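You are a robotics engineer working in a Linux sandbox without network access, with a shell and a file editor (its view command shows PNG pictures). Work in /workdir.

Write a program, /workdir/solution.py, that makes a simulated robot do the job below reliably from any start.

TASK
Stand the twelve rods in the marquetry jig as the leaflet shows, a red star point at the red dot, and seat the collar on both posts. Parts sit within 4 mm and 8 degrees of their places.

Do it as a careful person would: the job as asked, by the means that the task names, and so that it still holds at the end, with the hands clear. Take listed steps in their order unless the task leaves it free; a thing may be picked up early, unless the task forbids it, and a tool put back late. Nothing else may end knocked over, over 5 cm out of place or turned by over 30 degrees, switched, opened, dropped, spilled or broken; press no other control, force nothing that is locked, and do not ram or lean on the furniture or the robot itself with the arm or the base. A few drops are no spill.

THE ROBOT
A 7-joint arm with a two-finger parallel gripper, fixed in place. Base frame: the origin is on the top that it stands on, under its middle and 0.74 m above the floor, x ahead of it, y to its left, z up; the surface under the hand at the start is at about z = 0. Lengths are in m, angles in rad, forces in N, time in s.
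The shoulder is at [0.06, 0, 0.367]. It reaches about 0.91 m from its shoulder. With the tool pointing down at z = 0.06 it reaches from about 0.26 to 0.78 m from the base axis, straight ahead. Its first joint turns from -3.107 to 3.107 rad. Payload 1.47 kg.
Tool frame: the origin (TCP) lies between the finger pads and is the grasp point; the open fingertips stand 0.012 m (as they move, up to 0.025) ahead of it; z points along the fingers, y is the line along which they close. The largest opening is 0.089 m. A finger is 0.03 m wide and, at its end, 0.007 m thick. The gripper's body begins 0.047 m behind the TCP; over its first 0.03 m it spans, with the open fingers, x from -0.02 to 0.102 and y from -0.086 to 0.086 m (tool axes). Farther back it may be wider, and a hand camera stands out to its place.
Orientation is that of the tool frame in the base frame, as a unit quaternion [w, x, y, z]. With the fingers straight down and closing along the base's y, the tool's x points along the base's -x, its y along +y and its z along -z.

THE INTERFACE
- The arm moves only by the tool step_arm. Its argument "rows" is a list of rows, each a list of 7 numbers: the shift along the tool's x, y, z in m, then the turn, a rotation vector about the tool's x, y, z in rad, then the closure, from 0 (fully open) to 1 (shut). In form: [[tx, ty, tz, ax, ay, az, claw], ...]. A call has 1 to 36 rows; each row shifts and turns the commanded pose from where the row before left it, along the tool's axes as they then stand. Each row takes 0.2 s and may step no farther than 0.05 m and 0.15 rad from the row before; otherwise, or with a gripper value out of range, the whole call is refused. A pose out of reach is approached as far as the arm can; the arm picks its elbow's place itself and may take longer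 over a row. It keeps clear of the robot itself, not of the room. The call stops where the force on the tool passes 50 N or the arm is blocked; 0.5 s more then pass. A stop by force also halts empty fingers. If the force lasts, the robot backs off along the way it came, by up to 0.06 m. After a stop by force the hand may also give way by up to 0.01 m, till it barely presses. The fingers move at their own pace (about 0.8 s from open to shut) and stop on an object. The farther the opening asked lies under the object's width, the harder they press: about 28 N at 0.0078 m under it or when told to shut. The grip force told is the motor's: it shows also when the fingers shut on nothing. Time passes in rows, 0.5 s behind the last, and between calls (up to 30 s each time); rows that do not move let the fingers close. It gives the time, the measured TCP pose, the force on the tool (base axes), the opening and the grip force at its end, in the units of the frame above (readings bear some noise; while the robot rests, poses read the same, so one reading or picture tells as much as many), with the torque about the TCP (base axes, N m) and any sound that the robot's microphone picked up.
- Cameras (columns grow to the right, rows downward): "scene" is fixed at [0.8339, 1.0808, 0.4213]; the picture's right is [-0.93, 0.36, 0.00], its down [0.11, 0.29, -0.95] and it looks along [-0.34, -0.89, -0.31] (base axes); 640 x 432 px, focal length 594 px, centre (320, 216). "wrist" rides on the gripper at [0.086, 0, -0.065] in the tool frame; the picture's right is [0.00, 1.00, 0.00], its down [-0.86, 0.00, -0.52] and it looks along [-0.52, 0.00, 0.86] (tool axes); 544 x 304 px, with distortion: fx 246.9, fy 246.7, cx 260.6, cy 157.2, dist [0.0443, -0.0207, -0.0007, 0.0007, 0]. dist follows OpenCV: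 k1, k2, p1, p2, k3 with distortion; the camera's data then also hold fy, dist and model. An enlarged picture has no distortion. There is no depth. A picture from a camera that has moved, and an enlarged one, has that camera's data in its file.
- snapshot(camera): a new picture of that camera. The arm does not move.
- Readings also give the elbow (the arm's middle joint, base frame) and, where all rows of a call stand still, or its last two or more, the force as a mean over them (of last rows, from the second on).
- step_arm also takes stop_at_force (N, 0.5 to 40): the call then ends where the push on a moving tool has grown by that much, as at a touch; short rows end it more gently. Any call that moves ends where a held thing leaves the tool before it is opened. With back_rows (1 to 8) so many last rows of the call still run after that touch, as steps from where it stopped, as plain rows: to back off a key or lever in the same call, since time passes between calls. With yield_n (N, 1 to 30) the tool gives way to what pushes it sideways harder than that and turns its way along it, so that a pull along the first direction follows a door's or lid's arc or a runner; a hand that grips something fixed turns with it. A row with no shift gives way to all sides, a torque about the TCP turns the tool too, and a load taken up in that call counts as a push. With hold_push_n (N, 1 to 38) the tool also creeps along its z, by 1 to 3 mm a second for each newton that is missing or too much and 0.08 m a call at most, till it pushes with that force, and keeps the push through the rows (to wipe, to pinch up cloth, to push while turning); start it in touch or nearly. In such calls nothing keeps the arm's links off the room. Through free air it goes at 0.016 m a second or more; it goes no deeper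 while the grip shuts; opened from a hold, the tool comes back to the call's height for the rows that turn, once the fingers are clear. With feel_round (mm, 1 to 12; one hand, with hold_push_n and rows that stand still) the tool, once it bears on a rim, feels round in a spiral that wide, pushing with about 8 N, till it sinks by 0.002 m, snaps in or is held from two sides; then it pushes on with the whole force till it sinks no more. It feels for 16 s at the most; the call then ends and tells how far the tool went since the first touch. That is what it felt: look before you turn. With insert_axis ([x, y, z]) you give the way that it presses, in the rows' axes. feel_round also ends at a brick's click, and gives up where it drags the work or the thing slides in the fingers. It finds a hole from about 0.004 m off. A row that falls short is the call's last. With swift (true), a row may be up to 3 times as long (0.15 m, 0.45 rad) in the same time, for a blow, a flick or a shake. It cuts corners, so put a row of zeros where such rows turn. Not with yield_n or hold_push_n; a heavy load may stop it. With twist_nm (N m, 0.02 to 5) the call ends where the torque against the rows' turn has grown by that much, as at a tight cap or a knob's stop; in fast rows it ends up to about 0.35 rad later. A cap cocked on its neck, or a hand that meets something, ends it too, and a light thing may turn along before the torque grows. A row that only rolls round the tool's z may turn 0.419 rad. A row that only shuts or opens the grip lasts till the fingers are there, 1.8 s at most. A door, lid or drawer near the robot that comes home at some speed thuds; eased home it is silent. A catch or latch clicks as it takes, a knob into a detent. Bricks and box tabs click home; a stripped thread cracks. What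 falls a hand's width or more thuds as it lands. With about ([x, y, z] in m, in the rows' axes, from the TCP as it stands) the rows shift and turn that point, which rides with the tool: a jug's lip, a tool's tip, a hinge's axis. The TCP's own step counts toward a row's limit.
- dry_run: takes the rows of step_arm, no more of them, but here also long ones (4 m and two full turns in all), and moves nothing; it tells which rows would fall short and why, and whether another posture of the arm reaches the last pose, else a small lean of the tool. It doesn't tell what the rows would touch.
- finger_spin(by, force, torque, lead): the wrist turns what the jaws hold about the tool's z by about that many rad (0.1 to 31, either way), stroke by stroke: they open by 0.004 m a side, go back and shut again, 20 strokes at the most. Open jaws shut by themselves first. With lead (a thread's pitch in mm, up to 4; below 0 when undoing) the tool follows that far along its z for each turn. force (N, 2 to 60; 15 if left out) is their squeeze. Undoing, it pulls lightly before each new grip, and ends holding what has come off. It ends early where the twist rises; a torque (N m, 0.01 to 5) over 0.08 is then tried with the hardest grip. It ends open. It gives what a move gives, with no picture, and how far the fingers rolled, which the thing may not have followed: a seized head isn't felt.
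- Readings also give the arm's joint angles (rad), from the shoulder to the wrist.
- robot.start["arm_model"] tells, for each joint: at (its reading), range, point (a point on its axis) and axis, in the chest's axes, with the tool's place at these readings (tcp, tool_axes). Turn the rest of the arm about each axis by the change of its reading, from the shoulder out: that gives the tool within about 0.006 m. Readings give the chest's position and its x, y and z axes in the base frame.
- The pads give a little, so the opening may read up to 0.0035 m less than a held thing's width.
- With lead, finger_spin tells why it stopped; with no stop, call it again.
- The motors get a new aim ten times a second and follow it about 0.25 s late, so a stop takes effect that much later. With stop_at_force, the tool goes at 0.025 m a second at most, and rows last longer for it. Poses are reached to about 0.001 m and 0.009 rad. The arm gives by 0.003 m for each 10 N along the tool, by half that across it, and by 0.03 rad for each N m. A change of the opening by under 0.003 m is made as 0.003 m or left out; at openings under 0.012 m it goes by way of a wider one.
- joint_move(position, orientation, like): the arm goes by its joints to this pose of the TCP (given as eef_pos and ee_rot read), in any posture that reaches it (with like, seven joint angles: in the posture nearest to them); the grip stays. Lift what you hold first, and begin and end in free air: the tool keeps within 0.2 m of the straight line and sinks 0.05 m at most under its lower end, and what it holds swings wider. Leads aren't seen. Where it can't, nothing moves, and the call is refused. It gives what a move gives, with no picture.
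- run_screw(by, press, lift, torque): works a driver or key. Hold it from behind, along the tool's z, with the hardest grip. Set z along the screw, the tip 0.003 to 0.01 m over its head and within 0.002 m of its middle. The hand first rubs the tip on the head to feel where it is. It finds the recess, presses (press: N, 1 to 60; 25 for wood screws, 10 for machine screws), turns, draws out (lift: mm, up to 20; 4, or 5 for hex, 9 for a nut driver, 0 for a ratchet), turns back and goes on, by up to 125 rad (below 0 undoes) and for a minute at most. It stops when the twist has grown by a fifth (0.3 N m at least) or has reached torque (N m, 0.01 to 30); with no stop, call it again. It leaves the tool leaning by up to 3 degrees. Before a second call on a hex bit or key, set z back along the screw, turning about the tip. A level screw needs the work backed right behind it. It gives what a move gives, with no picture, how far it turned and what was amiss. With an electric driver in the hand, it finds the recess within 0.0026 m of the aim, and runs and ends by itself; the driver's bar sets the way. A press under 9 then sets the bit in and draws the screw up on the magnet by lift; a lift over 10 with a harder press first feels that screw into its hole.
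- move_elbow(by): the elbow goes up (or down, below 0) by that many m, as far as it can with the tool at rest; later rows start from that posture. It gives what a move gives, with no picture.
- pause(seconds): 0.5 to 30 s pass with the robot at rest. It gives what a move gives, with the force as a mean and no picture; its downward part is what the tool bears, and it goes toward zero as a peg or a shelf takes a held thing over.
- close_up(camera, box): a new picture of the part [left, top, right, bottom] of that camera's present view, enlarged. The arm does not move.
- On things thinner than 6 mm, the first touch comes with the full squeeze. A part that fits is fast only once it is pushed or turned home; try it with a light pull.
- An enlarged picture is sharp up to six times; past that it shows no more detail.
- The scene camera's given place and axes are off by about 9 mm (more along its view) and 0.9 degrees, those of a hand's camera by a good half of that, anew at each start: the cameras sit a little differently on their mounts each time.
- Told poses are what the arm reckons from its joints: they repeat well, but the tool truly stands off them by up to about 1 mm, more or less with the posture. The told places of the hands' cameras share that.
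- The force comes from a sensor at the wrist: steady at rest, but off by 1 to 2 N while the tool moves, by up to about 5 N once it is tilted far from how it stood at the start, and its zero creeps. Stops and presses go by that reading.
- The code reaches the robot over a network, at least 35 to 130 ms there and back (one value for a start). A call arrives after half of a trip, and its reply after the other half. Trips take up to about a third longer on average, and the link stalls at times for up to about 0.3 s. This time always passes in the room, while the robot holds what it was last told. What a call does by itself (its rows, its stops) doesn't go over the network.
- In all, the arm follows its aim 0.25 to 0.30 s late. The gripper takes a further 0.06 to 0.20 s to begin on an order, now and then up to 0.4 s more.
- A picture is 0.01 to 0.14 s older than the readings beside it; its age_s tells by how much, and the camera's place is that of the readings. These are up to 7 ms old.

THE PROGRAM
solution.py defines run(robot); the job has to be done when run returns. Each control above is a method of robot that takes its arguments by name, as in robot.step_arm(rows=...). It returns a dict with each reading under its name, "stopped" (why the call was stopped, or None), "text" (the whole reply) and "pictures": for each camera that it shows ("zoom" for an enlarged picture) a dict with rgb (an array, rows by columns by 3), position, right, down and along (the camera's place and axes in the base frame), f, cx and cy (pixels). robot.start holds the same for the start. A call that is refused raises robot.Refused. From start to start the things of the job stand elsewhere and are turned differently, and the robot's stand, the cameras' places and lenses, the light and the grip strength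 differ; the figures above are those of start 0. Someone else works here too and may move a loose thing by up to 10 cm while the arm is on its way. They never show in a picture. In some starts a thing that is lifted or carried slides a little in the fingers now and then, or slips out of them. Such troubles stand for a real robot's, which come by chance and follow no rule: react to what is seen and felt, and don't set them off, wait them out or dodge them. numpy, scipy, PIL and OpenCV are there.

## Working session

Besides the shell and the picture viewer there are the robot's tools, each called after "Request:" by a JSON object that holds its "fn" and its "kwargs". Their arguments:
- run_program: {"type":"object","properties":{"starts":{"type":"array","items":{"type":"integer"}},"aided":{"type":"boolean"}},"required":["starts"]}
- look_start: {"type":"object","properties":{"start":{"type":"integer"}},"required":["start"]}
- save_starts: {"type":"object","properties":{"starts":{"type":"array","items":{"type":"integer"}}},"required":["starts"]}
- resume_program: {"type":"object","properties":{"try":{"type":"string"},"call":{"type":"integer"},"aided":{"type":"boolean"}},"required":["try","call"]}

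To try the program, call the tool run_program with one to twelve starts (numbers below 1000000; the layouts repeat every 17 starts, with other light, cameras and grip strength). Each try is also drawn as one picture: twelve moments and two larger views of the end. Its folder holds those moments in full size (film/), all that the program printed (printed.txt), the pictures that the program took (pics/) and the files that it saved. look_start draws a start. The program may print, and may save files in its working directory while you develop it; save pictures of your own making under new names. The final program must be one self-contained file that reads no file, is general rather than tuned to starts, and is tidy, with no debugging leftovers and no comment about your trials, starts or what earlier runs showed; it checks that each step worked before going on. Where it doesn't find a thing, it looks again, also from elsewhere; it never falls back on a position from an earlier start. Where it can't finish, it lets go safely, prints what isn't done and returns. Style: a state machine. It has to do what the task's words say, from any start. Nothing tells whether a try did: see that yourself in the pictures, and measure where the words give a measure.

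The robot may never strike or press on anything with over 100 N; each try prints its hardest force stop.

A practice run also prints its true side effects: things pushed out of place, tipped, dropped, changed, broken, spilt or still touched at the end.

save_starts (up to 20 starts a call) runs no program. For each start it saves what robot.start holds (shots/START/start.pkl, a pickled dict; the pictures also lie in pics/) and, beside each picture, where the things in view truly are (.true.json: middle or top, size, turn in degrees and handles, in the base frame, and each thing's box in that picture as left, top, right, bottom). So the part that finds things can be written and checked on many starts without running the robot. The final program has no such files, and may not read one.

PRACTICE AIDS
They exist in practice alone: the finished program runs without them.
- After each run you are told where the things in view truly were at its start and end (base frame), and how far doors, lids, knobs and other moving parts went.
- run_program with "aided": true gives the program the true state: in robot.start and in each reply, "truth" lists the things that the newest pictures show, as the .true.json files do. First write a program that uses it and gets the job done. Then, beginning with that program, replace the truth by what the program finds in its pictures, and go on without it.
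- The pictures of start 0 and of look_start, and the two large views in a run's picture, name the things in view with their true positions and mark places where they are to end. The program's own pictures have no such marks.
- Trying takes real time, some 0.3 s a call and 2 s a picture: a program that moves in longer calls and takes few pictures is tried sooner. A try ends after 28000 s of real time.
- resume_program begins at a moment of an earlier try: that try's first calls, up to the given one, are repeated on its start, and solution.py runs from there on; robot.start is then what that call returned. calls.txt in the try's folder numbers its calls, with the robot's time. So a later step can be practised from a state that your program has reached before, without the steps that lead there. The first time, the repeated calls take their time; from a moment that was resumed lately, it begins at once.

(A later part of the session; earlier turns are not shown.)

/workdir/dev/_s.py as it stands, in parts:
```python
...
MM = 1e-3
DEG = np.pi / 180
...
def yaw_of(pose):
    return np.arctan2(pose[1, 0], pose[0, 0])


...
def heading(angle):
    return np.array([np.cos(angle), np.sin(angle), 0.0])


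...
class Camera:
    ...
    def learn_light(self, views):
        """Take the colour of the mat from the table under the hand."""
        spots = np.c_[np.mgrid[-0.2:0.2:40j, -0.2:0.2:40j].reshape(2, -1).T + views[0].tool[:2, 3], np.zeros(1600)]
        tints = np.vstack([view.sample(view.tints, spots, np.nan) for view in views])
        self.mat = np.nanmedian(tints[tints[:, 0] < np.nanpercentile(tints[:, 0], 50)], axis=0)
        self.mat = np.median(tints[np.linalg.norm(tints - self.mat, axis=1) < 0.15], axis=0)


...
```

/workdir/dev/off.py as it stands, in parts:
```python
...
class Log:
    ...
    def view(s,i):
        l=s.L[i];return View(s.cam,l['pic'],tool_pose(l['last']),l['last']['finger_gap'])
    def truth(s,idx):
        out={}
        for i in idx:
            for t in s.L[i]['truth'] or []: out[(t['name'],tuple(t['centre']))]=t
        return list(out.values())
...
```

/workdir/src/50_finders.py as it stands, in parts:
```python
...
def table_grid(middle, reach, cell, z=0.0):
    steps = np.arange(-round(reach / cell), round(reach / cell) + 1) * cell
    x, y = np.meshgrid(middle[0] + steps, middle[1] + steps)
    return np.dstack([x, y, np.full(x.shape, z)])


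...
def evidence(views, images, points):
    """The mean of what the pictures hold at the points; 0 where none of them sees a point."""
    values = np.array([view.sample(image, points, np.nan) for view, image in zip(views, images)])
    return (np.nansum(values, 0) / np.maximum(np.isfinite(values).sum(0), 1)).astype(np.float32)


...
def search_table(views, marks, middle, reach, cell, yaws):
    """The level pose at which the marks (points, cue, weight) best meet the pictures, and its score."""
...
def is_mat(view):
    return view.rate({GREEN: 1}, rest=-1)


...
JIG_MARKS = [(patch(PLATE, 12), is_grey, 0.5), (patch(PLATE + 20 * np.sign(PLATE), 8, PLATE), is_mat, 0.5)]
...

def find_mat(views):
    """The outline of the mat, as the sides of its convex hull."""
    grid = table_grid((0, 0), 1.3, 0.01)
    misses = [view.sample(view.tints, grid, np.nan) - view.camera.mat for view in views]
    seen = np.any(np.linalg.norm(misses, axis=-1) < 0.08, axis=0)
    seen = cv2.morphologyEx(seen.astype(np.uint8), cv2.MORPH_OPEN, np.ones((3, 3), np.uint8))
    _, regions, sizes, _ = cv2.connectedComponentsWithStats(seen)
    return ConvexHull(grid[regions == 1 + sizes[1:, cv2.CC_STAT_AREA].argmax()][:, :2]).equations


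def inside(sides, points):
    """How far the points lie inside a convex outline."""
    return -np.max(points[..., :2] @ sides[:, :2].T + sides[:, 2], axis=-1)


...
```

View /workdir/dev/z.png

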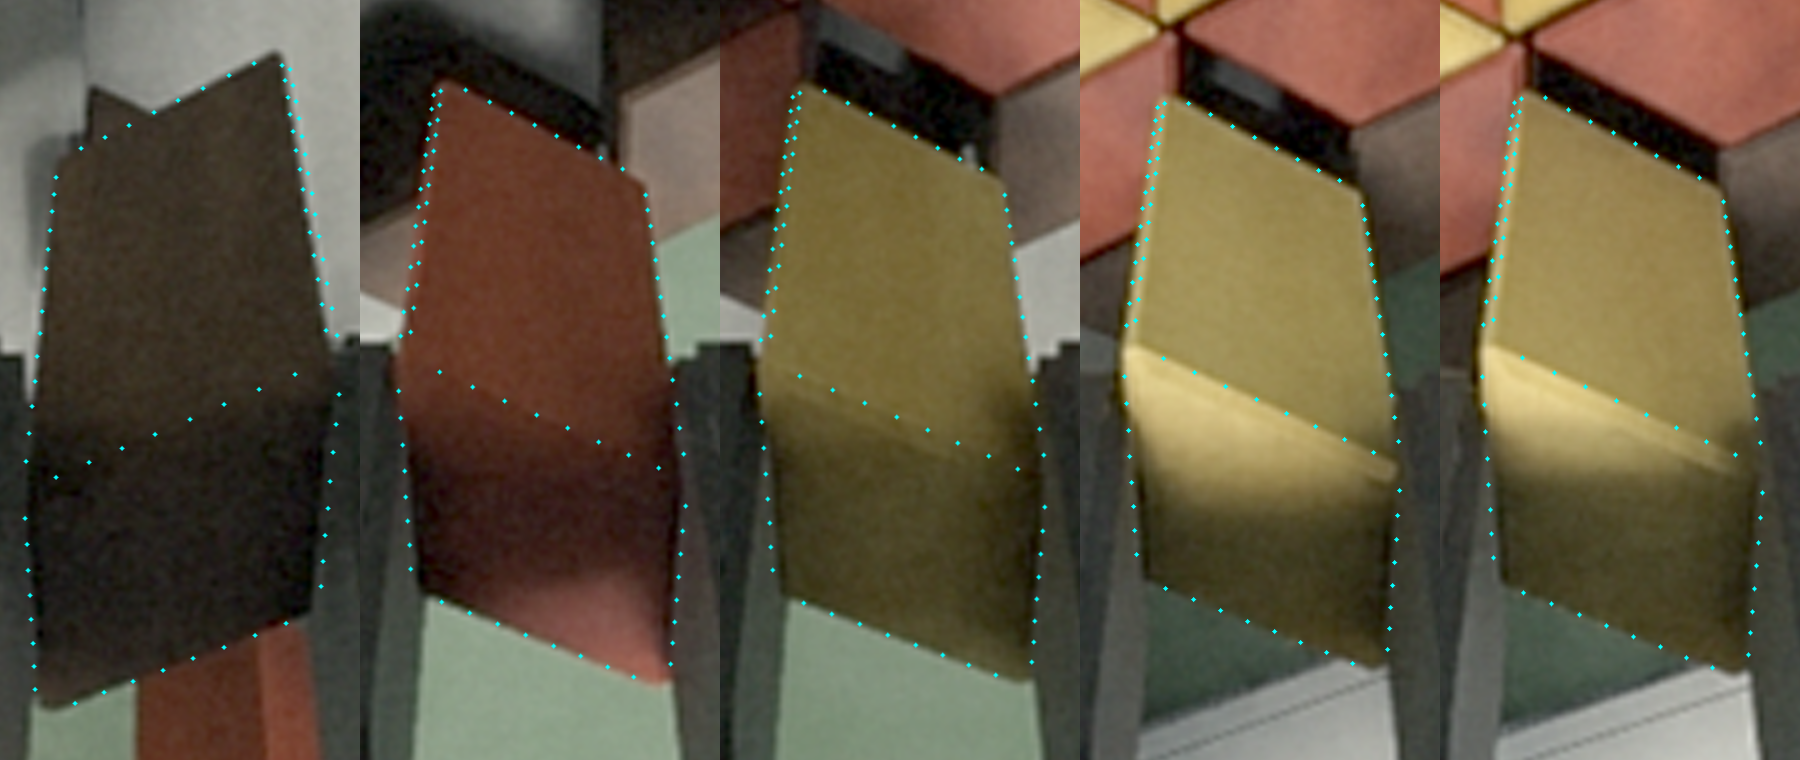

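```bash
cd /workdir && python3 - <<'E'
p='src/50_finders.py';s=open(p).read()
i=s.index('def find_mat');j=s.index('def inside')
s=s[:i]+'''def find_mat(views, jig):
    """The four sides of the mat, which lies square to the jig: each an outward normal and an offset."""
    grid = table_grid(jig[:2, 3], 0.9, 0.01)
    green = np.uint8(evidence(views, [is_mat(view) for view in views], grid) > 0)
    _, regions, sizes, _ = cv2.connectedComponentsWithStats(cv2.morphologyEx(green, cv2.MORPH_OPEN, np.ones((5, 5))))
    points = grid[regions == 1 + sizes[1:, cv2.CC_STAT_AREA].argmax()][:, :2]
    normals = np.array([heading(yaw_of(jig) + quarter * np.pi / 2)[:2] for quarter in range(4)])
    return np.c_[normals, -np.percentile(points @ normals.T, 99.7, axis=0)]


'''+s[j:]
open(p,'w').write(s)
E
cat > dev/t11.py <<'E'
from off import *
for r in ['015_start3','015_start1','015_start2','013_start0','011_start5','011_start6','011_start13','010_start9']:
    g=Log('/workdir/runs/'+r)
    V=[g.view(i) for i in range(1,5)];g.cam.learn_light(V)
    jig,_=search_table(V, JIG_MARKS, (0.2, 0), 0.7, 6 * MM, np.arange(0, 180, 5) * DEG)
    sides=find_mat(V,jig)
    d=lambda p:-(sides[:,:2]@p[:2]+sides[:,2])
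    T=g.truth(range(1,5))
    print(r,'jig',d(jig[:3,3]),'shoulder',d(np.array([0.06,0])),'min rod',min(d(np.array(t['centre'])).min() for t in T if 'rod' in t['name']).round(3),'collar',[d(np.array(t['centre'])).min().round(3) for t in T if 'collar' in t['name']][:1])
E
cd dev && python3 t11.py
```

```text
015_start3 jig [0.636 0.403 0.636 0.453] shoulder [0.994 0.223 0.279 0.632] min rod 0.168 collar [np.float64(0.303)]
015_start1 jig [0.636 0.389 0.622 0.445] shoulder [0.943 0.167 0.315 0.668] min rod 0.205 collar [np.float64(0.173)]
015_start2 jig [0.64 0.39 0.63 0.45] shoulder [1.032 0.126 0.238 0.714] min rod 0.211 collar [np.float64(0.257)]
013_start0 jig [0.615 0.389 0.622 0.431] shoulder [1.024 0.158 0.214 0.662] min rod 0.165 collar [np.float64(0.228)]
011_start5 jig [0.63 0.39 0.65 0.46] shoulder [0.978 0.184 0.302 0.666] min rod 0.225 collar [np.float64(0.237)]
011_start6 jig [0.65 0.44 0.65 0.41] shoulder [1.102 0.26  0.198 0.59 ] min rod 0.245 collar [np.float64(0.291)]
011_start13 jig [0.62 0.38 0.61 0.44] shoulder [0.91  0.116 0.32  0.704] min rod 0.226 collar [np.float64(0.283)]
010_start9 jig [0.615 0.382 0.622 0.431] shoulder [1.028 0.257 0.209 0.556] min rod 0.196 collar [np.float64(0.161)]
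```

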